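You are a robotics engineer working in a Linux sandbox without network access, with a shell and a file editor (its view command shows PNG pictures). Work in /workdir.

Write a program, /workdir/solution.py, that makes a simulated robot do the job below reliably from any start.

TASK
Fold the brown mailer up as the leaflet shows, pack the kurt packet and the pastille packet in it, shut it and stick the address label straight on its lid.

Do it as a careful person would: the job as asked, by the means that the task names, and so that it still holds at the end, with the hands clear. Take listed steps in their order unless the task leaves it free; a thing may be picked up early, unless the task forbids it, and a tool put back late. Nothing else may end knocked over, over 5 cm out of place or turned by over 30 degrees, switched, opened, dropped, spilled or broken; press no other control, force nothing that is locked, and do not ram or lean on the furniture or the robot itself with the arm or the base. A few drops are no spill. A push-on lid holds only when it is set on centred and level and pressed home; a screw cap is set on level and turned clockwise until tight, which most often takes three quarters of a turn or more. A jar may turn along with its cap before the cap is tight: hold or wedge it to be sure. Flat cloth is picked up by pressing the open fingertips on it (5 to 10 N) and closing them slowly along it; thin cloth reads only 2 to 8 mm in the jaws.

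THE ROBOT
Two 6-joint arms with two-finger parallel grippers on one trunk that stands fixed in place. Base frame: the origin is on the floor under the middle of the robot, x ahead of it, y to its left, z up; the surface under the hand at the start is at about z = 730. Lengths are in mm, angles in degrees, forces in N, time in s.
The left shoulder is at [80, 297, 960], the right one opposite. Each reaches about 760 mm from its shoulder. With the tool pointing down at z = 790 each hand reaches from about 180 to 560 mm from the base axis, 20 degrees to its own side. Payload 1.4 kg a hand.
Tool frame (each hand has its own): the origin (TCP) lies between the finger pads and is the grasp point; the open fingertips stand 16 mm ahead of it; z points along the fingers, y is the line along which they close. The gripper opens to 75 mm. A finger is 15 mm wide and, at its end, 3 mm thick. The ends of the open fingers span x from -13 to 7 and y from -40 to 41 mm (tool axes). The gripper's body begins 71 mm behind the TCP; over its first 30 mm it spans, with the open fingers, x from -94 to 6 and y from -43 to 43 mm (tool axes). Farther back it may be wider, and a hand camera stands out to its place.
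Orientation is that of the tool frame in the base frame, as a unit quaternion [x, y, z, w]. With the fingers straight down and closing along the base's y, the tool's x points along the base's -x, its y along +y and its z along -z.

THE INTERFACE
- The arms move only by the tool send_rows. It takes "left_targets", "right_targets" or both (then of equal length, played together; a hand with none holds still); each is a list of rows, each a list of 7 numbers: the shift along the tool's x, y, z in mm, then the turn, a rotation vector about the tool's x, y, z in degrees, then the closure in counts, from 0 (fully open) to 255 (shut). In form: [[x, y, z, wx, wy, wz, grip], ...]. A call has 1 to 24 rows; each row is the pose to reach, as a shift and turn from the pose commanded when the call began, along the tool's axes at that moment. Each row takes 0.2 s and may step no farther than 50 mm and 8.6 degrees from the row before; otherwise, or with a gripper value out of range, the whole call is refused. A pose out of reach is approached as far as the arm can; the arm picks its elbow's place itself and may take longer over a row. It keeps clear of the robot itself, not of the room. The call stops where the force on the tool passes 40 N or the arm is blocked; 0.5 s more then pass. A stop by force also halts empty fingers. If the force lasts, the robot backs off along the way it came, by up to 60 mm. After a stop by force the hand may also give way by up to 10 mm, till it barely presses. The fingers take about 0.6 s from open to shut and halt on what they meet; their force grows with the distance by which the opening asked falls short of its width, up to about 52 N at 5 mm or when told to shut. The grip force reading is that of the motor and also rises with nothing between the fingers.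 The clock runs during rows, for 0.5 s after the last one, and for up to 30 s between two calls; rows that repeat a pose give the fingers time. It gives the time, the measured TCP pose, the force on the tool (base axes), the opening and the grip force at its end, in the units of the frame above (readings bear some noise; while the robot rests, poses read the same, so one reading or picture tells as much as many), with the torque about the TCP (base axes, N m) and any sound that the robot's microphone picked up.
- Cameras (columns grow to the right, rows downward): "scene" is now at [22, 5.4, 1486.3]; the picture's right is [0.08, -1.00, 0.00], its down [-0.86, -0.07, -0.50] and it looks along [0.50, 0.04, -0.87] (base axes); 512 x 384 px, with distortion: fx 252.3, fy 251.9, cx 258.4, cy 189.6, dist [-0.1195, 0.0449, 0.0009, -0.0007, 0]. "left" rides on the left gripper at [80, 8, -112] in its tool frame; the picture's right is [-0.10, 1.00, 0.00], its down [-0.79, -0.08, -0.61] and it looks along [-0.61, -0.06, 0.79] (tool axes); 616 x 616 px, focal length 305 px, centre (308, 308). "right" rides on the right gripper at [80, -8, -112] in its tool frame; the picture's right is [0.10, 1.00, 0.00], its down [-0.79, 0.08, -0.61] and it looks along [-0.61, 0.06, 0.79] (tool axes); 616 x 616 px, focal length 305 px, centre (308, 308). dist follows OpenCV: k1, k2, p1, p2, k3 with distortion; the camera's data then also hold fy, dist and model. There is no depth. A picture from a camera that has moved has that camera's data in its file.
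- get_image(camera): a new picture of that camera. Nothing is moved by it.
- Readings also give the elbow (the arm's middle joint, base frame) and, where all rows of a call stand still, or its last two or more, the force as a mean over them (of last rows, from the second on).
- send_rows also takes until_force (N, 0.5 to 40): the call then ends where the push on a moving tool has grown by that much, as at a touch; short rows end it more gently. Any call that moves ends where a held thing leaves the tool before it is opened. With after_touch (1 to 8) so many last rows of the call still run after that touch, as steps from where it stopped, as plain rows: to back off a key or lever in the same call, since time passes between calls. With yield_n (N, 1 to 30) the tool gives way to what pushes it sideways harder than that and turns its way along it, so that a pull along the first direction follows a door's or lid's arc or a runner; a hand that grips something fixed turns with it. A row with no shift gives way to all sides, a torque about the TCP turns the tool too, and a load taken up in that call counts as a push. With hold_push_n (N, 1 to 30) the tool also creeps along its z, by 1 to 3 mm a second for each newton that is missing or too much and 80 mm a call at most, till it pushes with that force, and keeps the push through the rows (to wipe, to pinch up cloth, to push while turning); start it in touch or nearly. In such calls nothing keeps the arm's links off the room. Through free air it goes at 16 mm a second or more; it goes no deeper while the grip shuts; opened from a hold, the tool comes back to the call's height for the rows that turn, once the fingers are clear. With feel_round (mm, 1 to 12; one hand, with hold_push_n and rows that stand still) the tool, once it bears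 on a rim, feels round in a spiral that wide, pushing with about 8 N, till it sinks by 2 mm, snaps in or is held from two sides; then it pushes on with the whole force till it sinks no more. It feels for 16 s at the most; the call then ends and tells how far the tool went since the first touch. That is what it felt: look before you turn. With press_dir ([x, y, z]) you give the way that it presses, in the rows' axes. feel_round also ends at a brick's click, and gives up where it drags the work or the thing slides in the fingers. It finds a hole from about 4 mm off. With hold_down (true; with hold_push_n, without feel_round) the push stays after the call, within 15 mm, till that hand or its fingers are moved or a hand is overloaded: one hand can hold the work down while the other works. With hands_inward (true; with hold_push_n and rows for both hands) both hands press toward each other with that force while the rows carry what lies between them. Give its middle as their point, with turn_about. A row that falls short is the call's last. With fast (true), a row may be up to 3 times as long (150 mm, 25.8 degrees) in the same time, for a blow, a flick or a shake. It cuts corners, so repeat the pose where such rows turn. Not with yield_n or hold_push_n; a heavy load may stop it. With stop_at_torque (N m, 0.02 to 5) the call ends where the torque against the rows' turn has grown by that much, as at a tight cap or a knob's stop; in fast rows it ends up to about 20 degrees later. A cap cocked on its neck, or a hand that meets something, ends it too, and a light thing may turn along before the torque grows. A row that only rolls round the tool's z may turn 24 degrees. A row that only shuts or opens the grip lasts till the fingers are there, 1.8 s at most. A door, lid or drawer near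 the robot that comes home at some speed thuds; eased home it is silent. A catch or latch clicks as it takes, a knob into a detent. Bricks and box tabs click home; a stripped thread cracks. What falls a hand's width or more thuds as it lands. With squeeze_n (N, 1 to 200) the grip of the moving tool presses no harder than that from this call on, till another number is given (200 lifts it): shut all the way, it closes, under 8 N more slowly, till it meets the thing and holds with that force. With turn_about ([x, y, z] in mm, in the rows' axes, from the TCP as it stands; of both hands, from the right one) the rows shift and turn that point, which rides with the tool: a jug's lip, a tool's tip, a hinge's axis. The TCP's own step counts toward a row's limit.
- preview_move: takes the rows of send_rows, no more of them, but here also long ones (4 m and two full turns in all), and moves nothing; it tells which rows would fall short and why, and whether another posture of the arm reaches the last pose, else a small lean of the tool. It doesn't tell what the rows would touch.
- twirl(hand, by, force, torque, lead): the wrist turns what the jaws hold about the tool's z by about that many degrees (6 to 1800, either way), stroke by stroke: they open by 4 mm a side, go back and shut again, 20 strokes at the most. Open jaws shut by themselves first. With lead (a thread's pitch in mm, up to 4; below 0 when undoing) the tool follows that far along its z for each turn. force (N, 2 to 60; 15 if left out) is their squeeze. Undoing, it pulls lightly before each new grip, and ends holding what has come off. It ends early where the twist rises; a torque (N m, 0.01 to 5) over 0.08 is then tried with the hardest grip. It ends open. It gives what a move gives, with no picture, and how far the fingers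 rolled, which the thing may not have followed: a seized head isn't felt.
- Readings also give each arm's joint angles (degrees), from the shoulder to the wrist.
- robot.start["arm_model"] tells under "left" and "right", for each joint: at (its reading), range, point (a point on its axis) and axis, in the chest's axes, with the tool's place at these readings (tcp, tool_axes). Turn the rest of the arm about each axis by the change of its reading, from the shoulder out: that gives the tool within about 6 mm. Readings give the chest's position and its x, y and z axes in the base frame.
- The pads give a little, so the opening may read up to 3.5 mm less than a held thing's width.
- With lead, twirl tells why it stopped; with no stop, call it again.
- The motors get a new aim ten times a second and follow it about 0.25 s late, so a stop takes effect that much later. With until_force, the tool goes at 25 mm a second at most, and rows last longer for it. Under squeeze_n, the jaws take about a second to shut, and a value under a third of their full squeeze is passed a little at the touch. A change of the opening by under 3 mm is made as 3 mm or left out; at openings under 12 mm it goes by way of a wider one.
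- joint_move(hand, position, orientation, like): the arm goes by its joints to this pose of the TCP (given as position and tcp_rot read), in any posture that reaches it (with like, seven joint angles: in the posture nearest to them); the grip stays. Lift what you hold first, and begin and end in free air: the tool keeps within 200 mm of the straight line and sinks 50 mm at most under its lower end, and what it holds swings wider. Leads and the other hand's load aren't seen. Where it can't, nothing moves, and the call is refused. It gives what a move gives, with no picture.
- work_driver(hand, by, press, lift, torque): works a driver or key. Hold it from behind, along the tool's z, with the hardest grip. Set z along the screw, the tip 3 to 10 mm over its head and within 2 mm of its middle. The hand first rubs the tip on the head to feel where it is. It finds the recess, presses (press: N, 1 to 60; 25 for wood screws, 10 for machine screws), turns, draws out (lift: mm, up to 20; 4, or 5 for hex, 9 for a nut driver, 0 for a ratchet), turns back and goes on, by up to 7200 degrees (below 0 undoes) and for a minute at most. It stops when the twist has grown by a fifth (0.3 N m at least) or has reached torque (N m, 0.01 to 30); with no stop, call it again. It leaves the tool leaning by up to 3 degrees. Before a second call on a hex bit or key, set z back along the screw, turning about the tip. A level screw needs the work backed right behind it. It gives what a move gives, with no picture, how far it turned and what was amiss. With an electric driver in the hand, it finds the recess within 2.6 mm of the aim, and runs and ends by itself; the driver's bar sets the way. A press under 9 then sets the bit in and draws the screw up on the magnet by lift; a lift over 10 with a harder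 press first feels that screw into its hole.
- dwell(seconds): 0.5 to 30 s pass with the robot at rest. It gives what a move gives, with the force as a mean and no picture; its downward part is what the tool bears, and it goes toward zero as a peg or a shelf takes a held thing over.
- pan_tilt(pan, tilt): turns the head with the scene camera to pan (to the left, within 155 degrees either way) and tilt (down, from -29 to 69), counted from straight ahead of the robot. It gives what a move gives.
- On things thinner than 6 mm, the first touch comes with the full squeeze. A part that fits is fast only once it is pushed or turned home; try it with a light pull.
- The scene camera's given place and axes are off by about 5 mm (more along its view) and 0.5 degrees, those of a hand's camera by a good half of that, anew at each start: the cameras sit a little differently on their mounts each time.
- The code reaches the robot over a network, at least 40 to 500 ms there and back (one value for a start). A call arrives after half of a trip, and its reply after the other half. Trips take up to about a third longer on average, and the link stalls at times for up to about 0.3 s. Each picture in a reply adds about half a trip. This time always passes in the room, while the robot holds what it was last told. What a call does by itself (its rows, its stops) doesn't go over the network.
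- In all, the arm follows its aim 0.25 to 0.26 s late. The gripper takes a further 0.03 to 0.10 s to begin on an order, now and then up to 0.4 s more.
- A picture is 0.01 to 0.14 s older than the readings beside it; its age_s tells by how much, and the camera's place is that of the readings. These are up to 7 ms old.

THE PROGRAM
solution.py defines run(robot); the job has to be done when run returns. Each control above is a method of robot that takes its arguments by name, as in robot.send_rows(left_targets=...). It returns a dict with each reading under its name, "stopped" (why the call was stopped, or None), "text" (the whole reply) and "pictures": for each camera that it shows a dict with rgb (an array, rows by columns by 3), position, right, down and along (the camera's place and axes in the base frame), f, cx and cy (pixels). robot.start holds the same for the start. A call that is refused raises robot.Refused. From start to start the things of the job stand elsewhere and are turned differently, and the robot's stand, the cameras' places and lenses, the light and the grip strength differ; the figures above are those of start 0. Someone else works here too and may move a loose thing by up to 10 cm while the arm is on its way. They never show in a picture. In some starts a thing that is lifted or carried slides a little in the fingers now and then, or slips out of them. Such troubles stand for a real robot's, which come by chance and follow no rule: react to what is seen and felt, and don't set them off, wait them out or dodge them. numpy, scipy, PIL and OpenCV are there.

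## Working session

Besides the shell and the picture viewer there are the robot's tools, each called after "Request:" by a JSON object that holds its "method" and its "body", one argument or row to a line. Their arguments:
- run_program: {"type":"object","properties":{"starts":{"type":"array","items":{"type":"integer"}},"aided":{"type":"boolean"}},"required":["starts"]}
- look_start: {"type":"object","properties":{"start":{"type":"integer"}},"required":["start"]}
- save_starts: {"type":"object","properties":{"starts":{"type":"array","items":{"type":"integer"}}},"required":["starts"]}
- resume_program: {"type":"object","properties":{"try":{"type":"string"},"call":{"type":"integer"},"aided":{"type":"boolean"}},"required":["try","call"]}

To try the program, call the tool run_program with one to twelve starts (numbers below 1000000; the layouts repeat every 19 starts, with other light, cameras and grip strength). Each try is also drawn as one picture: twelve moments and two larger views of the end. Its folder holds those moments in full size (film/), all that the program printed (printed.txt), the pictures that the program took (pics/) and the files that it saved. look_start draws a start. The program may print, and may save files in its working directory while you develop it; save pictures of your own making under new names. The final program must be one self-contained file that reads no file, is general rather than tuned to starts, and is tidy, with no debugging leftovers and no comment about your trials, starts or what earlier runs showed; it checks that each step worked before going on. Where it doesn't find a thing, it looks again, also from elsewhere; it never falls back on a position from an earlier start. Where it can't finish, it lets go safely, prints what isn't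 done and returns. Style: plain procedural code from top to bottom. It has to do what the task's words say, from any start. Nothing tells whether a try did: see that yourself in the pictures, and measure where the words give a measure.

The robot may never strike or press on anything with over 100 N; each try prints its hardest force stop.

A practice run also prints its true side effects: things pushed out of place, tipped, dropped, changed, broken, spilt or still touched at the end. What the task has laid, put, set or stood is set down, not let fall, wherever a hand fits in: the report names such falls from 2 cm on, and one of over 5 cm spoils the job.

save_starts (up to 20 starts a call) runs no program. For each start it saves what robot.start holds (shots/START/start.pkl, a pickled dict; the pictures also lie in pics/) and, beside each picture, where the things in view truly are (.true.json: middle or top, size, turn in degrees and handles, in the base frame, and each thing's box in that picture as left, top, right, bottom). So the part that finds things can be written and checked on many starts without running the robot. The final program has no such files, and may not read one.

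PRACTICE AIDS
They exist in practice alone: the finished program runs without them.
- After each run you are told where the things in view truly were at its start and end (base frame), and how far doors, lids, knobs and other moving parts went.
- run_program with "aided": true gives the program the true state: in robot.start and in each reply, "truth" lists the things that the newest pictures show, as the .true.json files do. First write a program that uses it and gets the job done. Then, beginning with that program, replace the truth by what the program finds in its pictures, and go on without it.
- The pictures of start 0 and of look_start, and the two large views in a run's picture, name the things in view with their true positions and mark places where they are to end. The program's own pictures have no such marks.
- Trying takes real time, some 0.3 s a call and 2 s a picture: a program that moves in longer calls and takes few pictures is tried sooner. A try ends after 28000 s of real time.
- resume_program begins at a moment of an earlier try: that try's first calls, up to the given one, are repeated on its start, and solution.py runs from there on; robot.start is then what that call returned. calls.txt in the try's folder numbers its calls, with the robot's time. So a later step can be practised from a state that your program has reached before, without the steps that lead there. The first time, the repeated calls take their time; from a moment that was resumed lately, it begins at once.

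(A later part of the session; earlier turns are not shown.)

```bash
cd /workdir; cat src/f_drag.py src/i_label.py src/b_model.py
```

```text
# ---------------------------------------------------------------- making room and bringing the blank into place

def look(*guesses, holding=False, **spread):
    """Brings the mailer's state up to date. Each guess holds angles that may have come about; spread widens its place."""
    free = [name for guess in guesses for name in guess] + [name for name in ('front', 'back') if 4 < S.box[name] < 80]
    spread = {'x': 6, 'y': 6, 'yaw': 3, **{name: 2 if name == 'front' else 6 for name in free if name not in PLACE}, **spread}
    guesses = [{**S.box, **guess} for guess in guesses or [{}]]
    move({h: stay(h, hold=1) for h in SIDE})
    views = [take_view(name) for name in ('scene', 'left', 'right')]
    S.box, share = fit_mailer(views, guesses, spread);seen(views, spread, share)
    if share < (0.35 if holding else 0.55):
        if not holding:
            recover()
            views = [overview()]
        found = [box for box in (find_mailer(views[0], guess) for guess in guesses) if box]
        if not found:
            raise GiveUp('the mailer is not where or as it should be')
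        S.box, share = fit_mailer(views, found, spread);seen(views, spread, share)


def slanted(out, outward, backward=15.0):
    """A tool that closes along the level direction out and leans that way, and toward the robot, as does its camera."""
    ahead = np.cross(out, UP) * np.sign(out[1])
    return turn(np.cross(UP, out) * outward) @ turn(np.cross(ahead, UP) * backward) @ tool(-UP, np.cross(UP, ahead))


def touching(p, R):
    """Where the middle of the shut fingertips is when their lowest corner rests at the height of p."""
    return p - UP * min(R[2] @ (x, y, 17) for x in (-9, 7) for y in (-3, 3)) + UP * (R[2] @ TIP)


def own_side(h):
    return vec(0, SIDE[h], 0)


def pressing_tool(h, p):
    """A tool for pressing on p that leans to its own side, where it grips best, and as far back as the reach needs."""
    ahead = p[0] - shoulder(h)[0]
    return slanted(own_side(h), np.interp(SIDE[h] * p[1], (200, 330), (40, 20)), np.interp(ahead, (220, 330, 420, 540), (0, 15, 15, 35)))


def drag(tracks, load, over=TABLE + 110):
    """Presses shut fingertips on the first point of each track and draws what is under them along it."""
    fly({h: route(h, P[0] + 22 * UP, pressing_tool(h, P[0]), opening=0, over=over) for h, P in tracks.items()})
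    ways = {}
    for h, P in tracks.items():
        first, last = pressing_tool(h, P[0]), pressing_tool(h, P[-1])
        ways[h] = pin(P[0], first, load)
        P = np.array([touching(p, pressing_tool(h, p)) for p in P])
        ways[h] += [way(p, pressing_tool(h, p), load * (0.4 * (p - before) / max(4, np.linalg.norm(p - before)) - UP), step=50, swing=9)
                    for before, p in zip(P, P[1:])]
        ways[h] += [way(P[-1], last, ways[h][-1].force, hold=1), way(P[-1], last, -load / 3 * UP), way(P[-1], last), way(P[-1] + 15 * UP, last), way(P[-1] + 95 * UP, last, step=45, hold=2)]
    move(ways)


def move(ways, **options):
    if not go(ways, **options):
        raise Stopped('an arm met something')


def holds(h, thickness):
    return thickness * 0.75 - 1.6 < width(h) < thickness + 6


def check_grip(h, thickness):
    if not holds(h, thickness):
        raise Stopped('the %s hand missed its grip' % h)


def recover():
    """Lets go of the mailer and takes both hands up into free air."""
    for _ in range(3):
        ways = {}
        for h in SIDE:
            now = stay(h)
            back = now.p - 40 * now.R[:, 2] * (now.p[2] < TABLE + 130)
            ways[h] = [way(now.p, now.R, opening=max(20, S.arm[h].opening, width(h) + 10), hold=2), way(back, now.R, step=20),
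                       way(back + max(0, TABLE + 130 - back[2]) * UP, now.R, step=25)]
        if go(ways, squeeze_n=200):
            break
    for h in list(S.unsure):
        anchor(h)


def eased(length, step):
    """Shares of a way, row by row, that begin and end gently."""
    n = max(2, int(np.ceil(length / step)) + 1)
    return np.interp(np.arange(n + 1), [0, 1, n - 1, n], [0, 0.5, n - 1.5, n - 1]) / (n - 1) if n > 2 else vec(0, 0.5, 1)


def outline(box, extra=()):
    """Points round the mailer in its own axes, with extra ones for the hands."""
    P = placed({**box, 'x': 0, 'y': 0, 'yaw': 0}, EDGE_PANEL[::5], EDGE_POINT[::5])[:, :2]
    return np.vstack([P, *extra])


def laid(P, places):
    """These points of the mailer in the room, for each place (x, y, yaw)."""
    x, y, yaw = np.moveaxis(np.asarray(places, float)[..., None], -2, 0)
    return np.stack([x + P[:, 0] * cos(yaw) - P[:, 1] * sin(yaw), y + P[:, 0] * sin(yaw) + P[:, 1] * cos(yaw)], -1)


def crowding(P, places):
    return (np.maximum(0, 25 - on_map(S.clear, laid(P, places)).min(-1)) / 5) ** 2


def best_place(P, wish, slack):
    """The place nearest to the wish at which these points of the mailer are clear of the feeder and the leaflet."""
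    places = np.array(np.meshgrid(*[np.linspace(-2.5, 2.5, n) * s + w for n, s, w in zip((11, 21, 5), slack, wish)])).reshape(3, -1).T
    places = places[places[:, 0] > S.front + 105]
    return places[(crowding(P, places) + (((places - wish) / (np.array(slack) + 1e-6)) ** 2).sum(1)).argmin()]


def best_path(P, start, goal, share=1.0, held=False):
    """Places from start to goal, bowed out so that the mailer touches nothing; unless it is held, it may turn either way."""
    t, middle, paths, costs = np.linspace(0, share, 25)[:, None], P.mean(0)[None], [], []
    a, b = laid(middle, start), laid(middle, goal)
    short = wrap(goal[2] - start[2])
    for swing in (short, short - 360 * np.sign(short))[:1 if held else 2]:
        yaw = start[2] + swing * t
        for bow in (np.mgrid[-10:11:10, -20:61:20] if held else np.mgrid[-100:101:20, -100:101:20]).reshape(2, -1).T:
            line = a + (b - a) * t + bow * np.sin(np.pi * t)
            path = np.hstack([line - laid(middle, np.hstack([0 * line, yaw]))[:, 0], yaw])
            paths.append(path)
            costs.append(crowding(P, path).max() + crowding(P, path).mean() + (bow ** 2).sum() / 3000 + abs(swing) / 15
                         + (max(0, S.front + 80 - line[:, 0].min()) / 10) ** 2)
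    return paths[np.argmin(costs)]


def best_stroke(path):
    """Tracks for two fingertips on the blank that take it as far along the path as the arms allow."""
    spots = np.array([(x, y) for x in range(-180, 181, 20) for y in range(-80, 261, 20)
                      if abs(x) < 50 or abs(y) < 30 or (abs(x) < 110 and abs(y) < 90)], float)
    for n in range(len(path), 2, -1):
        P = laid(spots, path[:n])
        length = np.linalg.norm(np.diff(P, axis=0), axis=2).sum(0)
        spare = {h: np.minimum.reduce([590 - r, r - 260, 2 * (P[..., 0] - max(S.front + 20, 250)), 0 * r + 4 * (190 - length)]).min(0)
                 for h in SIDE for r in [np.linalg.norm(P - shoulder(h)[:2], axis=2)]}
        apart = P[::3, :, None] - P[::3, None]
        span = np.linalg.norm(apart[0], axis=2)
        score = np.minimum.reduce([np.minimum(spare['left'][:, None], spare['right']) / 2, span - 200,
                                   np.minimum(apart[..., 1].min(0), P[-1, :, None, 1] - P[-1, :, 1]) - 130])
        for k in np.argsort(-score, axis=None)[:12]:
            if score.flat[k] < 0:
                break
            tracks = {h: np.insert(P[:, i], 2, TABLE + CARD, axis=1) for h, i in zip(SIDE, np.unravel_index(k, score.shape))}
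            if all(room_for_both({h: (T[i], pressing_tool(h, T[i])) for h, T in tracks.items()}) > 0 for i in (0, n // 2, n - 1)):
                t = eased(max(np.linalg.norm(np.diff(T, axis=0), axis=1).sum() for T in tracks.values()), 22) * (n - 1)
                return {h: np.column_stack([np.interp(t, np.arange(n), c) for c in T.T]) for h, T in tracks.items()}, path[round(0.75 * (n - 1))]
    raise GiveUp('the mailer lies out of reach')


def room_for_both(poses):
    bodies = {h: balls(h, joints_for(h, p, R), 0) for h, (p, R) in poses.items()}
    return min(room(h, p, R, others=bodies[OTHER[h]]) for h, (p, R) in poses.items())


def place_of(box):
    return vec(*(box[n] for n in PLACE))


def is_at(goal, leeway=1.0):
    miss = place_of(S.box) - goal
    return np.hypot(*miss[:2]) < 15 * leeway and abs(wrap(miss[2])) < 5 * leeway


def drag_blank(goal):
    for _ in range(12):
        if is_at(goal):
            return
        beyond = vec(0, 0, np.clip(wrap(goal[2] - S.box['yaw']), -3, 3))
        tracks, reached = best_stroke(best_path(outline(S.box), place_of(S.box), goal + beyond, 1.15))
        try:
            drag(tracks, 6)
        except Stopped:
            recover()
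        S.box.update(zip(PLACE, reached));say('stroke to', reached)
        look(x=20, y=20, yaw=10)
    if not is_at(goal, 2):
        raise GiveUp('the blank would not slide into place')


def plan_places():
    """Where the mailer is to lie for its front and back, and for the rest; and the points that it sweeps on its way."""
    flat = outline(S.box)
    walled = outline({**S.box, 'front': 75, 'back': 75})
    S.first_place = best_place(outline(S.box, [(x, -215) for x in (-10, 50, 110)]), (410, -15, -4), (20, 50, 6))
    hand = np.array([(250, -140), (250, -80), (300, -80), (325, -30), (330, 10), (325, 50)])
    S.place_for = {'right': best_place(np.vstack([walled, hand]), (430, 50, -90), (8, 60, 0)),
                   'left': best_place(np.minimum(np.vstack([walled, hand]), (200, 400)), (430, -35, -90), (8, 50, 0))}
    paths = [(flat, best_path(flat, place_of(S.box), S.first_place)), (walled, best_path(walled, S.first_place, S.place_for['right'], held=True))]
    hands = [laid(np.array([(-30, 350), (30, 350)]), S.first_place), laid(np.array([(-275, -30), (-275, 30)]), S.place_for['left'])]
    return np.vstack([laid(P, path).reshape(-1, 2) for P, path in paths] + hands)


def parking_spot(name, swept, must=False):
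    """The nearest free spot to the left to which the packet can be pushed in a straight line, and how bad that spot is."""
    start, other = S.things[name].top[:2], S.things[PACKETS[1 - PACKETS.index(name)]].top[:2]
    spots = np.vstack([start, np.mgrid[220:560:10, 200:560:10].reshape(2, -1).T])
    lines = start + np.linspace(0.15, 1, 12)[:, None, None] * (spots - start)
    blank = laid(outline(S.box), place_of(S.box))
    reach, length = (np.linalg.norm(spots - p, axis=1) for p in (shoulder('left')[:2], start))
    on = (spots - start) / (length[:, None] + 1e-6)
    behind = start - 77 * on
    lacks = [80 - cKDTree(swept).query(spots)[0], 65 - on_map(S.bare, spots), 125 - np.linalg.norm(spots - other, axis=1),
             (reach - 490) * (length > 0), (95 - np.linalg.norm(lines - other, axis=2).min(0)) / 2,
             (55 - cKDTree(blank).query(lines)[0].min(0)) / 2, 50 - on_map(S.clear, lines).min(0),
             np.minimum(350 - spots[:, 0], 530 - spots[:, 1]) * (length > 0), (270 - reach) * (length > 0),
             np.minimum(205 + 45 * on[:, 0].clip(0) - behind[:, 0], 470 - behind[:, 1]) * (length > 0), (45 - length) * must]
    cost = np.sum(np.maximum(0, lacks) ** 2, 0) / 10 + length / 10 + 25 * (length > 0)
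    return spots[cost.argmin()], cost.min()


def seek(name, h):
    """Looks for a thing with a hand's camera where it was last seen, else with the head, turned ever farther toward it."""
    for attempt in range(4):
        last = S.things.get(name)
        aim = vec(430, 330 * SIDE[h], TABLE) if last is None else last.top
        hover(h, aim + (15 * attempt, -10 * attempt * SIDE[h], 0), 140 + 30 * attempt)
        found = find_thing(take_view(h), name, near=None if last is None else last.top)
        if found:
            S.things[name] = found;say('  found',name,found.top,found.yaw,'%.2f'%found.score,[truth().get(name.replace('label','address label'),{}).get(k) for k in('centre','yaw')])
            return found
        fly({h: rest(h)})
        if attempt:
            heard(S.robot.pan_tilt(pan=(attempt - 1) * 15 * SIDE[h], tilt=58))
        S.things[name] = find_thing(take_view('scene'), name) or last;say('  not seen',name,S.things[name])
    raise GiveUp('the %s was not found' % name)


def hover(h, p, height):
    """Brings a hand's camera to see p a little short of the fingertips."""
    away = (p - shoulder(h))[:2]
    heading, reach = np.degrees(np.arctan2(away[1], away[0])), np.linalg.norm(away)

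    def placing(angle, distance):
        return np.r_[shoulder(h)[:2] + distance * vec(cos(heading), sin(heading)), p[2] + height - 40], lean(heading + 180, angle)

    def cost(choice):
        tip, R = placing(*choice)
        _, down, ahead = apply(inverse(pose(tip - R @ TIP, R) @ S.mount[h]), p)
        q = joints_for(h, tip, R)
        spare = min(4 * (joint_margin(q) - 3), gap_to_stand(h, balls(h, q, 75)) - 25)
        return abs(np.degrees(np.arctan2(down, ahead)) + 24) + abs(choice[0]) / 4 + ahead / 30 + max(0, -spare)

    tip, R = placing(*min(((angle, distance) for angle in range(-30, 31, 5) for distance in reach + np.arange(-200, 101, 20)), key=cost))
    fly({h: route(h, tip, R, opening=75, over=TABLE + 110) + [way(tip, R, hold=1)]})


def park_packets(swept):
    """Slides the packets out of the mailer's way and into good reach."""
    for _ in range(6):
        spots = {name: parking_spot(name, swept) for name in PACKETS}
        moves = [name for name in PACKETS if np.linalg.norm(spots[name][0] - S.things[name].top[:2]) > 20]
        if not moves:
            return
        name = min(moves, key=lambda name: spots[name][1])
        seek(name, 'left')
        shove(name, parking_spot(name, swept)[0])


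def shove(name, spot):
    """Pushes a packet to this spot with the tips of the half-open fingers."""
    packet = S.things[name]
    if np.linalg.norm(spot - packet.top[:2]) < 10:
        return
    on = unit(np.r_[spot - packet.top[:2], 0]);say('park', name, packet.top, spot)
    start = np.r_[packet.top[:2], TABLE + 6] - (abs(on @ rz(packet.yaw)) @ (28, 53, 0) + 24) * on
    end = np.r_[spot, TABLE + 6] - 38 * on

    def pusher(p, side, angle):
        R = turn(unit(np.cross(p - shoulder('left'), UP)) * angle) @ tool(-UP, side * np.cross(on, UP))
        return touching(p, R) + 23 * abs(R[2, 1]) * UP, R

    def cost(p, side, angle):
        tip, R = pusher(p, side, angle)
        return abs(angle) + sum(3 * max(0, 12 - room('left', tip + z * UP, R, 44)) + 3 * max(0, 18 - margin_of('left', way(tip + z * UP, R))) for z in (0, 70))

    def best_angle(p, side):
        return min(range(-20, 61, 5), key=lambda angle: cost(p, side, angle))

    side = min((1, -1), key=lambda side: sum(cost(p, side, best_angle(p, side)) for p in (start, end)))
    angles = [best_angle(p, side) for p in (start, end)]
    track = [pusher(start + (end - start) * t, side, np.interp(t, (0, 1), angles)) for t in eased(np.linalg.norm(end - start), 18)]
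    (p, R), (last, turned) = track[0], track[-1]
    try:
        fly({'left': route('left', p + 45 * UP, R, opening=44, over=TABLE + 110)})
        move({'left': [way(p + 15 * UP, R), way(p, R, step=8)] + [way(*pose_there, step=45) for pose_there in track[1:] + track[-1:]]
              + [way(last - 15 * on, turned), way(last - 15 * on + 60 * UP, turned)]})
    except Stopped:
        recover()
    packet.top = np.r_[spot, packet.top[2]]
    seek(name, 'left')


def get_ready():
    calibrate_on_blank(far_poses)
    S.things = {name: find_thing(S.overview, name) for name in LOOKS}
    for name in LOOKS:
        if S.things[name] is None:
            seek(name, 'left' if name in PACKETS else 'right')
    survey(S.overview)
    swept = plan_places();say('places', S.first_place, S.place_for)
    park_packets(swept)
    drag_blank(S.first_place)
    calibrate_on_blank(working_poses);set_gauge()
    drag_blank(S.first_place)


# ---------------------------------------------------------------- the label

FREE = 79  # so much of the label's length stands out of the pinch


def on_label(T, grip, y, z, slope, opening=0.0, pull=0.0, **more):
    """A pinch for the near end of a label that lies at T; its lower fingertip is at (y, z), and the fingers slope so."""
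    M = T[:3, :3] @ rx(-slope)
    R = tool(M @ vec(-sin(grip.skew), cos(grip.skew), 0), grip.camera * M[:, 2])
    return way(apply(T, (0, y, z)), R, -pull * T[:3, 1], opening=opening, point=(-1, -grip.camera * opening / 2, 16), swing=8.3, **more)


def scoop(T, grip):
    """Ways that bring the lower finger up under the label's overhang and shut the other on it."""
    y, z, a = -50 + 14 * cos(grip.slope), -14 * sin(grip.slope), grip.slope
    ways = [on_label(T, grip, y - gap * sin(a) - back, z - gap * cos(a), a, 66) for gap, back in ((16, 18), (16, 0), (8, 0), (0, 0))]
    ways += [on_label(T, grip, y + 6 * sin(a), z + 6 * cos(a), a, 56)]
    return ways + [on_label(T, grip, -35, 3, a, opening) for opening in (44, 32, 20, 10, 0, 0, 0)]


def peel(T, grip):
    return [on_label(T, grip, -35 + 0.5 * s, 3 + 0.87 * s, np.interp(s, (0, 40), (grip.slope, 60))) for s in (6, 16, 26, 36, 46, 58, 70, 82, 96, 112, 130, 130, 130)]


def spare_for(w):
    q = joints_for('right', w.p, w.R, w.point)
    return min(4 * (joint_margin(q) - 3), gap_to_stand('right', balls('right', q, w.opening)) - 8)


def label_grip(T, lid):
    """The flattest and straightest pinch that the right hand can make both at the feeder and on the lid."""
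    def cost(grip):
        spare = min(map(spare_for, scoop(T, grip)[::3] + peel(T, grip)[::4] + [on_label(lid, grip, -36, 4, 32, 10), on_label(lid, grip, -5, 70, 50)]))
        return grip.slope + 0.3 * abs(grip.skew) + 4 * max(0, 5 - spare)

    return min((SimpleNamespace(camera=camera, skew=skew, slope=slope)
                for camera in (1, -1) for skew in range(-20, 46, 5) for slope in range(30, 76, 5)), key=cost)


def take_label():
    """Pinches the label's overhang and peels it off the feeder."""
    label = seek('label', 'right')
    T = pose(label.top, rz(label.yaw))
    grip = label_grip(T, lid_top());say('  label', label.top, label.yaw, grip, truth().get('address label'))
    ways = scoop(T, grip)
    fly({'right': route('right', ways[0].p + 60 * UP, ways[0].R, opening=66, point=ways[0].point, over=TABLE + 150)})
    move({'right': [way(ways[0].p + 20 * UP, ways[0].R)] + ways[:1] * 2});lab('before')
    move({'right': ways[1:5]+ways[4:5]});lab('scooped')
    move({'right': ways[5:]});lab('pinched')
    move({'right': peel(T, grip)});lab('peeled')
    return grip


def lay_label(grip):
    """Sets the label's far end on the lid and lays it down; the left hand holds it there while the pinch lets go."""
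    def swung_down(angle, above=0.0, **more):
        return on_label(lid, grip, 50 - FREE * cos(angle), FREE * sin(angle) + above, 32, **more)

    def dab(y, press=6):
        return pin(apply(lid, (0, y, 0)), pressing, press)

    lid = lid_top()
    pressing, first, near = upright('left', 0, 30), swung_down(37, 35), 50 - FREE
    fly({'right': route('right', first.p, first.R, point=first.point, over=lid[2, 3] + 125) + [way(first.p, first.R, hold=2)],
         'left': route('left', apply(lid, (-75, 30, 75)), upright('left', 8, 12), opening=0)});lab('over')
    move({'right': [swung_down(37, above) for above in (20, 10, 5, 2, 2)], 'left': [way(apply(lid, (-60, 40, 60)), pressing)]})
    move({'right': [swung_down(a, 3) for a in (31, 24, 17, 10, 4)] + [swung_down(0, 4, pull=0.5, hold=1)]});lab('laid')
    move({'left': [way(apply(lid, (-10, 38, 30)), pressing)] + dab(38) + [way(apply(lid, (0, 38, 12)), pressing)] + dab(16)
          + [way(apply(lid, (0, 16, 12)), pressing)] + dab(-6, 8)})
    move({'right': [on_label(lid, grip, near, 4, 32, opening) for opening in (8, 14, 14)]
          + [on_label(lid, grip, near - y, 4, 32, 14) for y in (7, 15, 25, 40)] + [on_label(lid, grip, near - 75, 40, 32, 14)]});lab('left go')
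    move({'left': unpin('left', 15) + dab(-35) + unpin_from(dab(-35)[-1])})


def press_label():
    """Dabs the label down along both of its sides."""
    R, lid = lean(S.box['yaw'] - 90, 15), lid_top()
    fly({'left': route('left', apply(lid, (0, 40, 30)), R, opening=52, over=TABLE + 120)})
    ways = []
    for y in (40, 20, 0, -20, -40):
        down = pin(apply(lid, (0, y - 6, 0)), R, 10)
        ways += down + unpin_from(down[-1], 14)
    move({'left': ways + [way(ways[-1].p + 50 * UP, R)]})


def unpin_from(pressed, rise=60):
    return [way(pressed.p, pressed.R, pressed.force / 3), way(pressed.p + 10 * UP, pressed.R), way(pressed.p + rise * UP, pressed.R)]


def lid_top():
    return pose(at(0, 1.7, 66), rz(S.box['yaw']))


def label_shows():
    """Whether the middle of the lid is much paler than its sides."""
    view = take_view('scene')
    middle, sides = (np.nanmedian(sample(view.red, pixels(view, camera_pose(view), apply(lid_top(), [(x, y, 0) for x in xs for y in range(-40, 41, 5)]))))
                     for xs in (range(-25, 26, 5), (-75, -70, -65, 65, 70, 75)));say('  label shows',middle,sides)
    return middle < sides - 0.25

# ---------------------------------------------------------------- the mailer's shape
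# Its own axes: x to its right, y from the front wall to the lid, origin under the base's middle.

def arc(x, y, radius, start, end, n):
    return [(x + radius * cos(a), y + radius * sin(a)) for a in np.linspace(start, end, n)]


def blank_panels():
    """For each panel: its parent, a point of its crease, the way it points and its outline when flat."""
    panels = {
        'base': (None, (0, 0), (0, 0), [(-98, -64), (98, -64), (98, 64), (-98, 64)]),
        'front': ('base', (0, -64), (0, -1),
                  [(-95, -64), (-95, -126.3)] + arc(0, -126.3, 11, 180, 0, 5) + [(95, -126.3), (95, -64)]),
        'back': ('base', (0, 64), (0, 1), [(-95, 64), (95, 64), (95, 127), (-95, 127)]),
        'lid': ('back', (0, 127), (0, 1), [(-87, 127), (87, 127), (87, 251.6), (-87, 251.6)]),
        'tuck': ('lid', (0, 251.6), (0, 1),
                 [(-83.3, 251.6), (83.3, 251.6)] + arc(61.3, 286, 22, 0, 90, 4) + arc(-61.3, 286, 22, 90, 180, 4))}
    ear = [(95, 66.5), (152, 67.5), (155.3, 70.5), (155.3, 109), (132, 122.5), (95, 125)]
    wing = [(87, 129), (97, 131), (105, 134.5), (113, 140), (122, 149), (131, 163), (141.3, 181), (141.3, 225.5), (87, 245)]
    inner = [(168.2, -61), (229.3, -58.5), (229.3, -44), (231.5, -43), (231.5, -24.5), (229.3, -23.5)]
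    inner += [(x, -y) for x, y in reversed(inner)]
    for side, s in ACROSS.items():
        for name, parent, crease, outline in (
                ('front ear', 'front', 95, [(x, -y) for x, y in ear]), ('back ear', 'back', 95, ear),
                ('wing', 'lid', 87, wing),
                ('outer', 'base', 98.2, [(98.2, -65.3), (161.2, -65.3), (161.2, 65.3), (98.2, 65.3)]),
                ('top', side + ' outer', 161.2, [(161.2, -61.5), (168.2, -61.5), (168.2, 61.5), (161.2, 61.5)]),
                ('inner', side + ' top', 168.2, inner)):
            panels[side + ' ' + name] = (parent, (s * crease, 0), (s, 0), [(s * x, y) for x, y in outline])
    return {name: SimpleNamespace(parent=parent, crease=vec(*crease, CARD / 2), out=vec(*out, 0), outline=np.array(outline, float))
            for name, (parent, crease, out, outline) in panels.items()}


ACROSS = {'left': -1.0, 'right': 1.0}
CARD = 3.0
PANELS = blank_panels()
PLACE = ('x', 'y', 'yaw')


def frames(box):
    """For each panel, the pose that takes its flat points to where they are in the room."""
    poses = {'base': pose([box['x'], box['y'], TABLE], rz(box['yaw']))}
    for name, panel in PANELS.items():
        if panel.parent:
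            R = ry(-panel.out[0] * box[name]) if panel.out[0] else rx(panel.out[1] * box[name])
            poses[name] = poses[panel.parent] @ pose(panel.crease - R @ panel.crease, R)
    return poses


def on_panel(name, p, **angles):
    return apply(frames({**S.box, **angles})[name], p)


def at(x, y, z):
    return on_panel('base', (x, y, z))


def along(x, y, z):
    return rz(S.box['yaw']) @ vec(x, y, z)


def outline_points():
    """Points along each panel's outline: the panel's number, the point, the outline's direction."""
    rows = []
    for k, panel in enumerate(PANELS.values()):
        for a, b in zip(panel.outline, np.roll(panel.outline, -1, 0)):
            length = np.linalg.norm(b - a)
            if length > 6:
                rows += [(k, *(a + (b - a) * t / length), *((b - a) / length))
                         for t in np.linspace(3, length - 3, max(1, int(length / 5)))]
    rows = np.array(rows)
    return rows[:, 0].astype(int), np.insert(rows[:, 1:3], 2, 0, axis=1), np.insert(rows[:, 3:5], 2, 0, axis=1)


EDGE_PANEL, EDGE_POINT, EDGE_WAY = outline_points()
SLABS = [np.array([np.insert(p.outline, 2, z, axis=1) for z in (0, CARD)]) for p in PANELS.values()]


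def placed(box, panel, P):
    """Flat points, each with its panel's number, taken to the room."""
    T = np.array(list(frames(box).values()))[panel]
    return np.einsum('nij,nj->ni', T[:, :3, :3], P) + T[:, :3, 3]
```

```bash
cd /workdir; cat src/dev.py; cat mocks.sh; cat v/orient.py | head -60; cat sm.sh lg.sh tr.sh
```

```text
# ---- development helpers
import os,re,pickle,time
np.set_printoptions(precision=1,suppress=True,linewidth=220)
def say(*a):
    open('log.txt','a').write(' '.join(str(x) for x in a)+'\n')
def note(r):
    extra=[l for l in r['text'].split('\n') if l.strip() and not l.startswith(('time_s','left_','right_','chest','head','stops so','left joints allow','right joints allow'))]
    if extra: say('  TEXT',r['time_s'],[e[:230] for e in extra])
    if r.get('sound') or r.get('sounds'): say('  SOUND',r.get('sound'),r.get('sounds'))
    if 'truth' in r: S.truth=r['truth']
    record(r)
def start_no():
    m=re.search(r'start(\d+)',os.getcwd());return int(m.group(1)) if m else None
def truth(): return {t['name'].replace('brown mailer ',''):t for t in getattr(S,'truth',None) or S.robot.start.get('truth',[])}
def snap(c):
    r=S.robot.get_image(camera=c)
    if 'truth' in r: S.truth=r['truth']
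    return r['pictures'][c]
def M(*p): return apply(S.M,p)
def Md(*d): return S.M[:3,:3]@np.array(d,float)
def true_frame():
    m=truth()['brown mailer'];S.M=pose([m['centre'][0],m['centre'][1],730],rz(m['yaw']))
SHORT={'front wall':'F','back wall':'B','lid':'lid','tuck flap':'tuck'}
for _s in('left','right'):
    for _a,_b in(('front ear','fe'),('back ear','be'),('outer wall','o'),('wall top','t'),('inner wall','i'),('lid wing','w')): SHORT[_s+' '+_a]=_b+_s[0].upper()
def angles(): return {SHORT.get(k,k):round(v['now']) for k,v in truth().items() if abs(v.get('now',0))>1}
def rep(h,tag=''):
    m=truth().get('brown mailer',{})
    say(tag,h[0],'t',S.last['time_s'],'at',apply(inverse(S.M),where(h)),'dq',true_joints(h)-S.arm[h].aim,'F',S.M[:3,:3].T@S.last[h+'_ft_force'],'w',width(h),m.get('centre'),m.get('yaw'),m.get('tilt'),str(angles()).replace("'",''))
def checkpoint(name):
    d={k:v for k,v in vars(S).items() if k not in('robot','views','rounds','overview','fits','found','rec')};d['last']={k:v for k,v in S.last.items() if k!='pictures'}
    pickle.dump(d,open(f'/workdir/ck/{start_no()}_{S.last["time_s"]:.1f}.pkl','wb'));say('CHECKPOINT',name,S.last['time_s'])
def restore(robot):
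    import glob
    t=robot.start['time_s']
    if t<0.5: return False
    fs=glob.glob(f'/workdir/ck/{start_no()}_*.pkl');f=min(fs,key=lambda f:(round(abs(float(f.rsplit('_',1)[1][:-4])-t),1),-os.path.getmtime(f)))
    vars(S).update(pickle.load(open(f,'rb')));S.robot=robot;say('RESTORED',f,t);return True
LONG={'front wall':'front','back wall':'back','lid':'lid','tuck flap':'tuck'}
for _s in('left','right'):
    for _a,_b in(('front ear','front ear'),('back ear','back ear'),('outer wall','outer'),('wall top','top'),('inner wall','inner'),('lid wing','wing')): LONG[_s+' '+_a]=_s+' '+_b
def true_box():
    t=truth();b=dict(getattr(S,'box',None) or flat_blank(0,0,0));m=t.get('brown mailer')
    if m: b.update(x=m['centre'][0],y=m['centre'][1],yaw=m['yaw'])
    b.update({LONG[k]:v['now'] for k,v in t.items() if k in LONG});return b
def draw_fit(view,box,camera=None,size=400):
    camera=camera_pose(view) if camera is None else camera;im=view.rgb.copy();k=3 if view.name=='scene' else 1
    if hasattr(view,'kind'): im[view.kind==0]=im[view.kind==0]//2+[0,0,70]
    e=find_edges(view,camera,box,3) if hasattr(view,'kind') else None
    im=cv2.resize(im,None,fx=k,fy=k,interpolation=cv2.INTER_CUBIC)
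    for T,slab in zip(frames(box).values(),SLABS): cv2.polylines(im,[np.rint(((pixels(view,camera,apply(T,slab.mean(0)))+.5)*k-.5).clip(-4000,4000)).astype(np.int32)],True,(255,255,0),1)
    if e:
        for p in e.uv: cv2.circle(im,tuple(np.rint((p+.5)*k-.5).astype(int).tolist()),2,(0,255,0),-1)
    if k==3:
        u,v=((pixels(view,camera,vec(box['x']+30,box['y'],760)))*3).astype(int);u=np.clip(u,308,1228);v=np.clip(v,308,844);im=im[v-308:v+308,u-308:u+308]
    else: im=im[::-1,::-1]
    return cv2.resize(im,(size,size),interpolation=cv2.INTER_AREA)
def sheet(ims,path,cols=4):
    ims=list(ims)+[ims[0]*0]*(-len(ims)%cols);cv2.imwrite(path,np.vstack([np.hstack(ims[i:i+cols]) for i in range(0,len(ims),cols)])[...,::-1])
def seen(views,spread,share):
    t=true_box();S.nlook=getattr(S,'nlook',0)+1
    say('  LOOK',S.nlook,'t%.0f'%S.last['time_s'],'share %.2f'%share,' '.join('%s %.0f(%.0f)'%(n,S.box[n],t[n]) for n in spread))
    sheet([draw_fit(v,S.box) for v in views],'look%02d.jpg'%S.nlook,len(views))
    pickle.dump(([SimpleNamespace(**{k:x for k,x in vars(v).items() if k not in('red','light','kind')}) for v in views],S.err,S.mount,S.box,t,spread),open('look%02d.pkl'%S.nlook,'wb'))
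_move=move
def rel(h): return apply(inverse(frames(S.box)['base']),where(h))
def brief(tag=''):
    m=truth().get('brown mailer',{});B=inverse(frames(S.box)['base'])
    if getattr(S,'slip',0) and m:
        TB=inverse(frames(true_box())['base']);say('    ',tag,*['%s on%s off%s F%s'%(h[0],apply(TB,where(h)).round().astype(int),(where(h)-stay(h).p).round().astype(int),np.round(S.last[h+'_ft_force']).astype(int)) for h in S.moved],m['centre'],m['yaw']);return
    say('   ',tag,'t%.1f'%S.last['time_s'],*['%s aim%s off%s w%.0f'%(h[0],apply(B,stay(h).p).round().astype(int),(B[:3,:3]@(where(h)-stay(h).p)).round().astype(int),width(h))+(' f%s'%(B[:3,:3]@S.last[h+'_ft_force']).round().astype(int) if getattr(S,'forces',0) else '') for h in S.moved[:1]],'box',apply(B,m.get('centre',[0,0,0])).round().astype(int),'%.0f'%wrap(m.get('yaw',0)-S.box['yaw']),' '.join('%s%d'%(k,v) for k,v in sorted(angles().items()) if not getattr(S,'only',None) or re.search(S.only,k)))
def move(ways,**o):
    k=getattr(S,'trace',0);S.moved=list(ways)
    if not k or o.get('until_force'): return _move(ways,**o)
    ways={h:[SimpleNamespace(**{**vars(w),'hold':0}) for w in(W if isinstance(W,list) else[W]) for _ in range(w.hold+1)] for h,W in ways.items()}
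    for i in range(0,max(map(len,ways.values())),k):
        try: _move({h:W[i:i+k] for h,W in ways.items() if W[i:i+k]},**o)
        finally: both('') if getattr(S,'both',0) else brief('row%d'%(i+k))
def get_picture(name): return snap(name)

def friction_reading(h,q):
    T,P,axes=chain(h,q);J=np.linalg.inv(np.hstack([np.cross(axes,T[:3,3]-P)/1000,axes]))[:3]*STIFFNESS*np.radians(PLAY)
    return np.linalg.norm(J@np.array(np.meshgrid(*[[-1,1]]*6)).reshape(6,-1),axis=0).max()
def card_points(box):
    out=[];names=[]
    for (n,p),T in zip(PANELS.items(),frames(box).values()):
        lo,hi=p.outline.min(0),p.outline.max(0);g=np.mgrid[lo[0]:hi[0]:4,lo[1]:hi[1]:4].reshape(2,-1).T
        g=np.array([q for q in g if cv2.pointPolygonTest(p.outline.astype(np.float32),tuple(map(float,q)),False)>=0])
        out.append(apply(T,np.insert(g,2,1.5,axis=1)));names+=[n]*len(g)
    return np.vstack(out),names
def graze(routes,tag,least=6,first=0):
    if not hasattr(S,'box'): return
    P,names=card_points(S.box);tree=cKDTree(P);bodies={}
    for h,W in routes.items():
        worst=(99,);prev=S.arm[h]
        for i,arm in enumerate(plan_rows(h,W if isinstance(W,list) else [W])):
            for t in(.5,1):
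                B=balls(h,prev.aim+(arm.aim-prev.aim)*t,arm.opening)[first:];d,k=tree.query(B[:,:3]);d=d-B[:,3];j=d.argmin()
                g=gap_to_stand(h,balls(h,prev.aim+(arm.aim-prev.aim)*t,arm.opening))-8
                if g<worst[0]: worst=(round(g),'row',i,'stand')
                if d[j]<worst[0]: worst=(round(d[j]),'row',i,'ball',int(j+first),names[k[j]])
            prev=arm
        f=sys._getframe(1)
        while f.f_code.co_name in('move','go','fly'): f=f.f_back
        if worst[0]<least: say('  GRAZE',tag,'t%.0f'%S.last['time_s'],h,f.f_code.co_name,place_of(S.box),*worst)
if 'mock' in os.getcwd():
    _fly=fly;_go=go
    def fly(routes): graze(routes,'fly');_fly(routes)
    def go(ways,**o):
        if not o.get('fast'): graze(ways,'move',4,6)
        for h,W in ways.items():
            rows=plan_rows(h,W if isinstance(W,list) else [W]);w=max((friction_reading(h,a.aim),i) for i,a in enumerate(rows))
            f=sys._getframe(1)
            while f.f_code.co_name in('move','go','fly'): f=f.f_back
            if w[0]>24: say('  GRAZE friction t%.0f'%S.last['time_s'],'fly' if o.get('fast') else 'move',h,round(w[0]),rows[w[1]].aim.round(),f.f_code.co_name)
        r=_go(ways,**o);g=gap_between(*[balls(h,S.arm[h].aim,S.arm[h].opening) for h in SIDE])
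        if g<15: say('  GRAZE arms t%.0f'%S.last['time_s'],round(g),*[rel(h).round() for h in SIDE])
        return r

def fine(h,tag):
    b=true_box();B=inverse(frames(b)['base']);tip=apply(B@frames(b)[h+' inner'],(ACROSS[h]*231.5,33,1.5));z=B[:3,:3]@tool_pose(h,true_joints(h))[:3,2]
    say('    ',tag,h[0],'t%.1f'%S.last['time_s'],'o%.1f t%.1f i%.1f F%.1f B%.1f'%tuple(b[n] for n in(h+' outer',h+' top',h+' inner','front','back')),'tab x%.1f z%.1f'%(abs(tip[0]),tip[2]),'tip',apply(B,where(h)).round().astype(int),'tilt %.0f'%np.degrees(np.arcsin(z[0]*ACROSS[h])),'w%.1f g%.0f'%(width(h),S.last[h+'_gripper_force']),'boxtilt',truth().get('brown mailer',{}).get('tilt'),'z',*[truth().get(n,{}).get('centre',[0]*3)[2]-763 for n in('front wall','back wall','left outer wall')])
def both(tag):
    b=true_box();B=inverse(frames(b)['base'])
    say('    ',tag,'t%.1f'%S.last['time_s'],'B%.1f lid%.1f tuck%.1f wL%.1f wR%.1f'%tuple(b[n] for n in('back','lid','tuck','left wing','right wing')),'box',place_of(b),truth().get('brown mailer',{}).get('centre',[0]*3)[2],truth().get('brown mailer',{}).get('tilt'),*['%s%s off%s rot%s f%s'%(h[0],apply(B,where(h)).round().astype(int),(B[:3,:3]@(where(h)-stay(h).p)).round().astype(int),(B[:3,:3]@turn_of(tool_pose(h,true_joints(h))[:3,:3]@stay(h).R.T)).round().astype(int),(B[:3,:3]@S.last[h+'_ft_force']).round().astype(int)) for h in S.moved])

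def lab(tag):
    if 'mock' in os.getcwd(): return
    if tag not in('pinched','peeled','over','laid','left go','end'): return
    V=[take_view(n) for n in(('left','scene') if tag in('over','laid') else ('right','scene') if tag in('pinched','peeled') else ('scene',) if tag=='left go' else ('left','right','scene'))]
    pickle.dump(([SimpleNamespace(**{k:x for k,x in vars(v).items() if k not in('red','light','kind')}) for v in V],S.err,S.mount,S.box,truth(),None),open('lab_%s.pkl'%tag,'wb'))
    t=truth().get('address label',{});b=true_box();B=inverse(frames(b)['base']);f=truth().get('label feeder',{})
    say('    LAB',tag,'t%.1f'%S.last['time_s'],t.get('centre'),t.get('yaw'),t.get('tilt'),'on box',apply(B,t.get('centre',[0,0,0])).round(),'%.0f'%wrap(t.get('yaw',0)-b['yaw']),'tip',where('right').round(),(where('right')-stay('right').p).round(),'w%.1f'%width('right'),'f',np.round(S.last['right_ft_force']),'feeder',f.get('centre'),'lid%.1f'%b['lid'],place_of(b))
def profile(tag):
    if 'mock' in os.getcwd(): return
    views=[take_view(n) for n in('scene','left','right')];b,sh=fit_mailer(views,S.box,{'x':5,'y':5,'yaw':3,'lid':8,'tuck':15});t=true_box()
    say('    PROFILE',tag,'share %.2f'%sh,*['%s %.0f(%.0f)'%(n,b[n],t[n]) for n in('x','y','yaw','lid','tuck')])

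import sys
def set_gauge():
    if truth().get('brown mailer'): S.gauge=frames(true_box())['base']@inverse(frames(S.box)['base']);say('gauge',place_of(S.box),place_of(true_box()))
def record(r):
    S.rec=r
_go0=go
def go(ways,**o):
    ok=_go0(ways,**o);m=truth().get('brown mailer')
    if not m or not hasattr(S,'box') or not S.box: return ok
    f=sys._getframe(1)
    while f.f_code.co_name in('move','go','fly'): f=f.f_back
    B=inverse(frames(true_box())['base'])@getattr(S,'gauge',np.eye(4));old=getattr(S,'old_angles',{});A={**old,**{SHORT[k]:round(v['now']) for k,v in truth().items() if k in SHORT}};S.old_angles=A
    I=lambda v:','.join('%d'%round(x) for x in v)
    open('trace.txt','a').write('%.1f %s%s %s box %s,%d,%d %s\n'%(S.last['time_s'],f.f_code.co_name,'' if ok else ' STOP',' '.join('%s %s o%s f%s w%d'%(h[0].upper(),I(apply(B,where(h))),I(B[:3,:3]@(where(h)-stay(h).p)),I(B[:3,:3]@S.last[h+'_ft_force']),width(h)) for h in ways),I(m['centre']),m['yaw'],m.get('tilt',0),' '.join('%s%d'%(k,A.get(k,0)) for k in sorted(set(A)|set(old)) if abs(A.get(k,0)-old.get(k,0))>0)))
    return ok
def hand_points(h,q,opening):
    T=tool_pose(h,q);y=opening/2+3
    P=[(x,v,z) for x in(-94,-44,6) for v in(-43,0,43) for z in(-71,-101)]+[(x,s*y,16) for x in(-9,7) for s in(1,-1)]+[(x,s*(y+8),-30) for x in(-45,7) for s in(1,-1)]
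    B=balls(h,q,opening)[10:]
    return np.vstack([apply(T,P),B[:,:3]-B[:,3:]*UP])
if 'mock' in os.getcwd():
    _go2=go
    def go(ways,**o):
        f=sys._getframe(1)
        while f.f_code.co_name in('move','go','fly'): f=f.f_back
        L=getattr(S,'things',{}).get('label')
        if L is not None and 'right' in ways and f.f_code.co_name not in('take_label','peel','scoop'):
            W=ways['right'];prev=S.arm['right'];P=[]
            for a in plan_rows('right',W if isinstance(W,list) else[W]):
                P+=[hand_points('right',prev.aim+(a.aim-prev.aim)*t,a.opening) for t in(.33,.67,1)];prev=a
            P=np.vstack(P);Q=(P-L.top)@rz(L.yaw)
            d=np.linalg.norm(np.maximum(np.maximum(vec(-60,-26,-75)-Q,Q-vec(60,92,0)),0),axis=1);k=d.argmin()
            if d[k]<22: say('  GRAZE feeder t%.0f'%S.last['time_s'],f.f_code.co_name,'gap',round(d[k]),'at',apply(inverse(frames(S.box)['base']),P[k]).round())
        return _go2(ways,**o)
cd /workdir; for s in $*; do echo $s; done | xargs -P2 -I{} sh -c 'N=400 python3 v/mock.py {} > /tmp/mock_{}.txt 2>&1'
for s in $*; do echo "== $s $(grep -a places /tmp/mock_start$s/log.txt | sed 's/array//g')"; awk '/GAVE|arms|stand$|Error|File|feeder/ || (/friction/ && $6>36 && $4=="move")' /tmp/mock_$s.txt | head -10; done
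exec(open('/workdir/v/load.py').read())
import itertools
vars(S).update(pickle.load(open('/workdir/ck/234_543.1.pkl','rb')))
def evalpose(h,w,tree,skip=6):
    pt=TIP if w.point is None else np.array(w.point,float)
    q=joints_for(h,w.p,w.R,pt);arm=SimpleNamespace(aim=q,point=pt,force=w.force);qs=q+1.08*give(h,arm)
    B=balls(h,q,0);d=(tree.query(B[skip:,:3])[0]-B[skip:,3]).min()
    return SimpleNamespace(m=min(joint_margin(q),joint_margin(qs)),card=d,table=(B[6:,2]-B[6:,3]).min()-TABLE,fr=friction_reading(h,q),stand=gap_to_stand(h,B),B=B,Bs=balls(h,qs,0))
def on_edge(tuck,push,aside):
    slope = np.interp(S.box['lid'] + tuck, (105, 130, 165), (42, 35, 10))
    R, normal = turn(along(42 - slope, 0, 0)) @ turn(along(0, aside, 0)) @ rz(S.box['yaw'] + 90) @ DOWN, along(0, cos(slope), -sin(slope))
    back = np.interp(tuck, (20, 50, 124), (20, 25, 19))
    return way(on_panel('tuck', (3, 308, 0), tuck=tuck), R, push * normal, point=(-9 - 0.81 * back, 0, 16 - back))
for place in((463,40,-90),(440,40,-90),(440,40,-75),(425,40,-75),(440,70,-90)):
    S.box.update(zip(PLACE,place),lid=41,tuck=20);tree=cKDTree(card_points(S.box)[0]);print(place)
    for aside in(12,20):
        steps=[(25,1),(48,6.5),(56,6.8),(85,4.2),(124,4)]
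        Rr=[evalpose('right',on_edge(t,p,aside),cKDTree(card_points({**S.box,'tuck':t})[0])) for t,p in steps]
        print('  right aside',aside,'margin %.0f card %.0f fr %.0f stand %.0f'%(min(r.m for r in Rr),min(r.card for r in Rr),max(r.fr for r in Rr),min(r.stand for r in Rr)))
        res=[]
        for ln,roll,fw in itertools.product((38,46,54),(0,15,30,45),(0,-8)):
            L=[evalpose('left',way(at(0,74,48),upright('left',fw,ln)@rz(-roll),0.6*p*along(0,-1,-0.6)),tree) for t,p in steps]
            g=min(min(gap_between(a.B,b.B),gap_between(a.Bs,b.Bs)) for a,b in zip(L,Rr))
            res.append((round(g),ln,roll,fw,'m%.0f card%.0f tab%.0f fr%.0f'%(min(l.m for l in L),L[0].card,L[0].table,L[0].fr),min(l.m for l in L)>5 and L[0].card>6 and L[0].table>12))
        print('    now',res[0][:5]);print('    best',[r[:5] for r in sorted(res,reverse=True) if r[5]][:3])
cd /workdir; for d in runs/$1_*; do echo "${d#*start}: $(grep -a -E 'CHECKPOINT|FAILED|GAVE|TEXT.*stopped' $d/log.txt | sed -E 's/CHECKPOINT ([a-zA-Z]*) ([0-9]*).*/\1\2/; s/ *TEXT ([0-9]*).*row ([0-9]*) \((.).*\): (.{22}).*/STOP\1\3/; s/ *FAILED/!/' | tr -d "'" | tr '\n' ' ')"; done
cut -c1-${2:-190} $(ls -d runs/*start$1 | tail -1)/log.txt | sed 's/  */ /g; s/\[ /[/g'
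# tr.sh RUN_START from to : trace and log lines between times
d=/workdir/runs/$1; awk -v a=$2 -v b=$3 '$1>=a && $1<=b' $d/trace.txt | grep -v " look " | sed 's/,73[12],/,/;s/,0 / /;s/ box / b/' | cut -c1-${4:-200}
```

```bash
cd /workdir; grep -ah "TEXT.*stopped" runs/070_*/log.txt | cut -c1-330 | head -30; grep -ah "Refused\|GAVE" runs/070_*/log.txt | cut -c1-250; cat v/mock.py | head -70
```

```text
  TEXT 341.2 ['stopped in row 8 (left hand): the force on the tool passed its limit at 44 N (the readings are from after the stop); the commanded pose is now the measured one']
  TEXT 441.5 ['stopped in row 13 (right hand): the held thing left the tool; the commanded pose is now the measured one']
  TEXT 647.3 ['stopped in row 4 (left hand): the force on the tool passed its limit at 40 N (the readings are from after the stop); the commanded pose is now the measured one']
  TEXT 399.7 ['stopped in row 15 (right hand): the held thing left the tool; the commanded pose is now the measured one']
  TEXT 452.8 ['stopped in row 5 (left hand): the held thing left the tool; the commanded pose is now the measured one']
  TEXT 472.2 ['stopped in row 5 (left hand): the held thing left the tool; the commanded pose is now the measured one']
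  TEXT 468.8 ['stopped in row 4 (left hand): the arm was blocked (hand on the other arm); the commanded pose is now the measured one']
  TEXT 382.6 ['stopped in row 15 (right hand): the held thing left the tool; the commanded pose is now the measured one']
  TEXT 411.5 ['stopped in row 1 (right hand): the force on the tool passed its limit at 44 N (the readings are from after the stop); the commanded pose is now the measured one']
  TEXT 427.3 ['stopped in row 13 (right hand): the held thing left the tool; the commanded pose is now the measured one']
  TEXT 459.7 ['stopped in row 3 (right hand): the force on the tool passed its limit at 40 N (the readings are from after the stop); the commanded pose is now the measured one']
  TEXT 463.8 ['stopped (right hand): the force on the tool passed its limit at 40 N (the readings are from after the stop); the commanded pose is now the measured one']
  TEXT 54.7 ['stopped in row 7 (left hand): the force on the tool passed its limit at 40 N (the readings are from after the stop); the commanded pose is now the measured one']
  TEXT 478.5 ['stopped in row 7 (left hand): the force on the tool passed its limit at 44 N (the readings are from after the stop); the commanded pose is now the measured one']
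  TEXT 394.1 ['stopped in row 14 (right hand): the held thing left the tool; the commanded pose is now the measured one']
  TEXT 416.0 ['stopped in row 16 (right hand): the held thing left the tool; the commanded pose is now the measured one']
  TEXT 438.7 ['stopped in row 1 (right hand): the held thing left the tool; the commanded pose is now the measured one']
GAVE UP the label was not found 701.5 None
GAVE UP it found no way there; nothing moved 472.2 None
GAVE UP it found no way there; nothing moved 463.0 None
GAVE UP a side wall would not lock 477.0 None
GAVE UP the tuck stays straight 626.2 None
GAVE UP it found no way there; nothing moved 463.8 stopped (right hand): the force on the tool passed its limit at 40 N (the readings are from after the stop); the commanded pose is now the measured one
GAVE UP the mailer is not where or as it should be 491.2 None
GAVE UP a side wall would not lock 531.4 None
GAVE UP an ear stays out 393.6 None
GAVE UP it found no way there; nothing moved 452.0 None
GAVE UP the tuck stays straight 602.4 None
# smoke test: runs solution.py against an ideal robot that shows stale pictures; catches crashes only
import sys,pickle,numpy as np,os,copy
start=sys.argv[1];t0=float(sys.argv[2]) if len(sys.argv)>2 else 0
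os.makedirs(f'/tmp/mock_start{start}',exist_ok=True);os.chdir(f'/tmp/mock_start{start}');os.system('rm -f log.txt')
G={};exec(compile(open('/workdir/solution.py').read(),'solution.py','exec'),G);S=G['S']
class R:
    class Refused(Exception): pass
    def __init__(s):
        s.start=pickle.load(open(f'/workdir/shots/{int(start)%19}/start.pkl','rb'));s.start['time_s']=t0;s.start.setdefault('truth',[]);s.t=t0;s.n=0;s.pics=0;s.T=None
    def reply(s):
        r=dict(s.start);r.update(text='click click',stopped=None,time_s=round(s.t,1));s.n+=1
        for h,T in s.T.items():
            r[h+'_joint angles']=np.insert(G['plain_joints'](h,T),2,0).tolist();r[h+'_gripper_width']=s.w[h]
        return r
    def init(s):
        if s.T is None: s.T={h:S.arm[h].sent for h in G['SIDE']};s.w={h:S.arm[h].opening for h in G['SIDE']}
    def send_rows(s,left_targets=None,right_targets=None,**o):
        s.init()
        for h,rows in(('left',left_targets),('right',right_targets)):
            if rows:
                assert len(rows)<=24;r=np.array(rows[-1],float);s.T[h]=s.T[h]@G['pose'](r[:3],G['turn'](r[3:6]));s.w[h]=max(51 if o.get('squeeze_n')==25 or (s.w[h]==51 and r[6]==255) else 7,75*(1-r[6]/255));n=len(rows)
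        s.t+=.2*n+.7;return s.reply()
    def get_image(s,camera):
        s.init();s.t+=.15;s.pics+=1;p=overview_picture() if OV and camera=='scene' else dict(s.start['pictures'][camera])
        if camera!='scene':
            C=s.T[camera]@S.mount[camera];p.update(position=C[:3,3],right=C[:3,0],down=C[:3,1],along=C[:3,2])
        return {'pictures':{camera:p}}
    def joint_move(s,**k): s.t+=1.2;return s.reply()
    def dwell(s,seconds): s.init();s.t+=seconds;return s.reply()
    def pan_tilt(s,**k): s.t+=1;return s.reply()
def fit(views,guesses,spread):
    b=dict(guesses[0])
    if spread.get('x')==20: b.update({n:b[n]+.9*G['wrap'](g-b[n]) for n,g in zip(G['PLACE'],S.first_place)} if np.abs(G['wrap'](G['place_of'](b)-S.first_place)).max()<40 else {})
    return b,1.0
G['fit_mailer']=fit
LAY=pickle.load(open('/workdir/v/layouts.pkl','rb'))[int(start)%19]
import glob,json
from PIL import Image
OV=[f for f in sorted(glob.glob('/workdir/runs/06[3-9]_start*/pics/002_scene.png')) if int(f.split('start')[1].split('/')[0])%19==int(start)%19]
def overview_picture():
    j=json.load(open(OV[-1][:-4]+'.json'));j=j.get('camera',j);return {**{k:np.array(v) if isinstance(v,list) else v for k,v in j.items()},'rgb':np.array(Image.open(OV[-1]).convert('RGB'))}
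def cal(poses):
    if not getattr(S,'box',None): S.box=G['flat_blank'](*LAY['brown mailer']['centre'][:2],LAY['brown mailer']['yaw'])
    S.overview=G['overview']()
    for k,pair in enumerate(zip(*map(poses,G['SIDE']))): G['fly']({h:G['route'](h,p,R,opening=75,over=730+(0 if k else 150))+[G['way'](p,R,hold=1)] for h,(p,R) in zip(G['SIDE'],pair)})
    G['overview']()
G['calibrate_on_blank']=cal
import itertools;cnt=itertools.count()
G['redness_inside']=lambda:np.full(900,(0,-1,1)[min(next(cnt),2)])
G['label_shows']=lambda:True
G['true_box']=lambda:dict(S.box)
_ft=G['find_thing']
def ft(view,name,floor=730,near=None):
    if name in getattr(S,'things',{}) and S.things[name]: return S.things[name]
    t=pickle.load(open('/workdir/v/layouts.pkl','rb'))[int(start)%19][name.replace('label','address label')]
    return G['SimpleNamespace'](top=np.r_[t['centre'][:2],730+G['LOOKS'][name].height],yaw=t['yaw'],score=1)
G['find_thing']=ft
G['truth']=lambda _t=G['truth']:{**{n:{'centre':[0,0,0],'yaw':0} for n in G['PACKETS']},**_t()}  # clicks
G['checkpoint']=lambda name:G['say']('GRAZE ---- done',name,S.last['time_s'])
r=R();G['run'](r);print('mock ok: %.0f s, %d calls, %d pictures'%(r.t-t0,r.n,r.pics));os.system('grep -aE "beyond|GAVE|GRAZE" log.txt | head -%s'%os.environ.get('N',8))
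```

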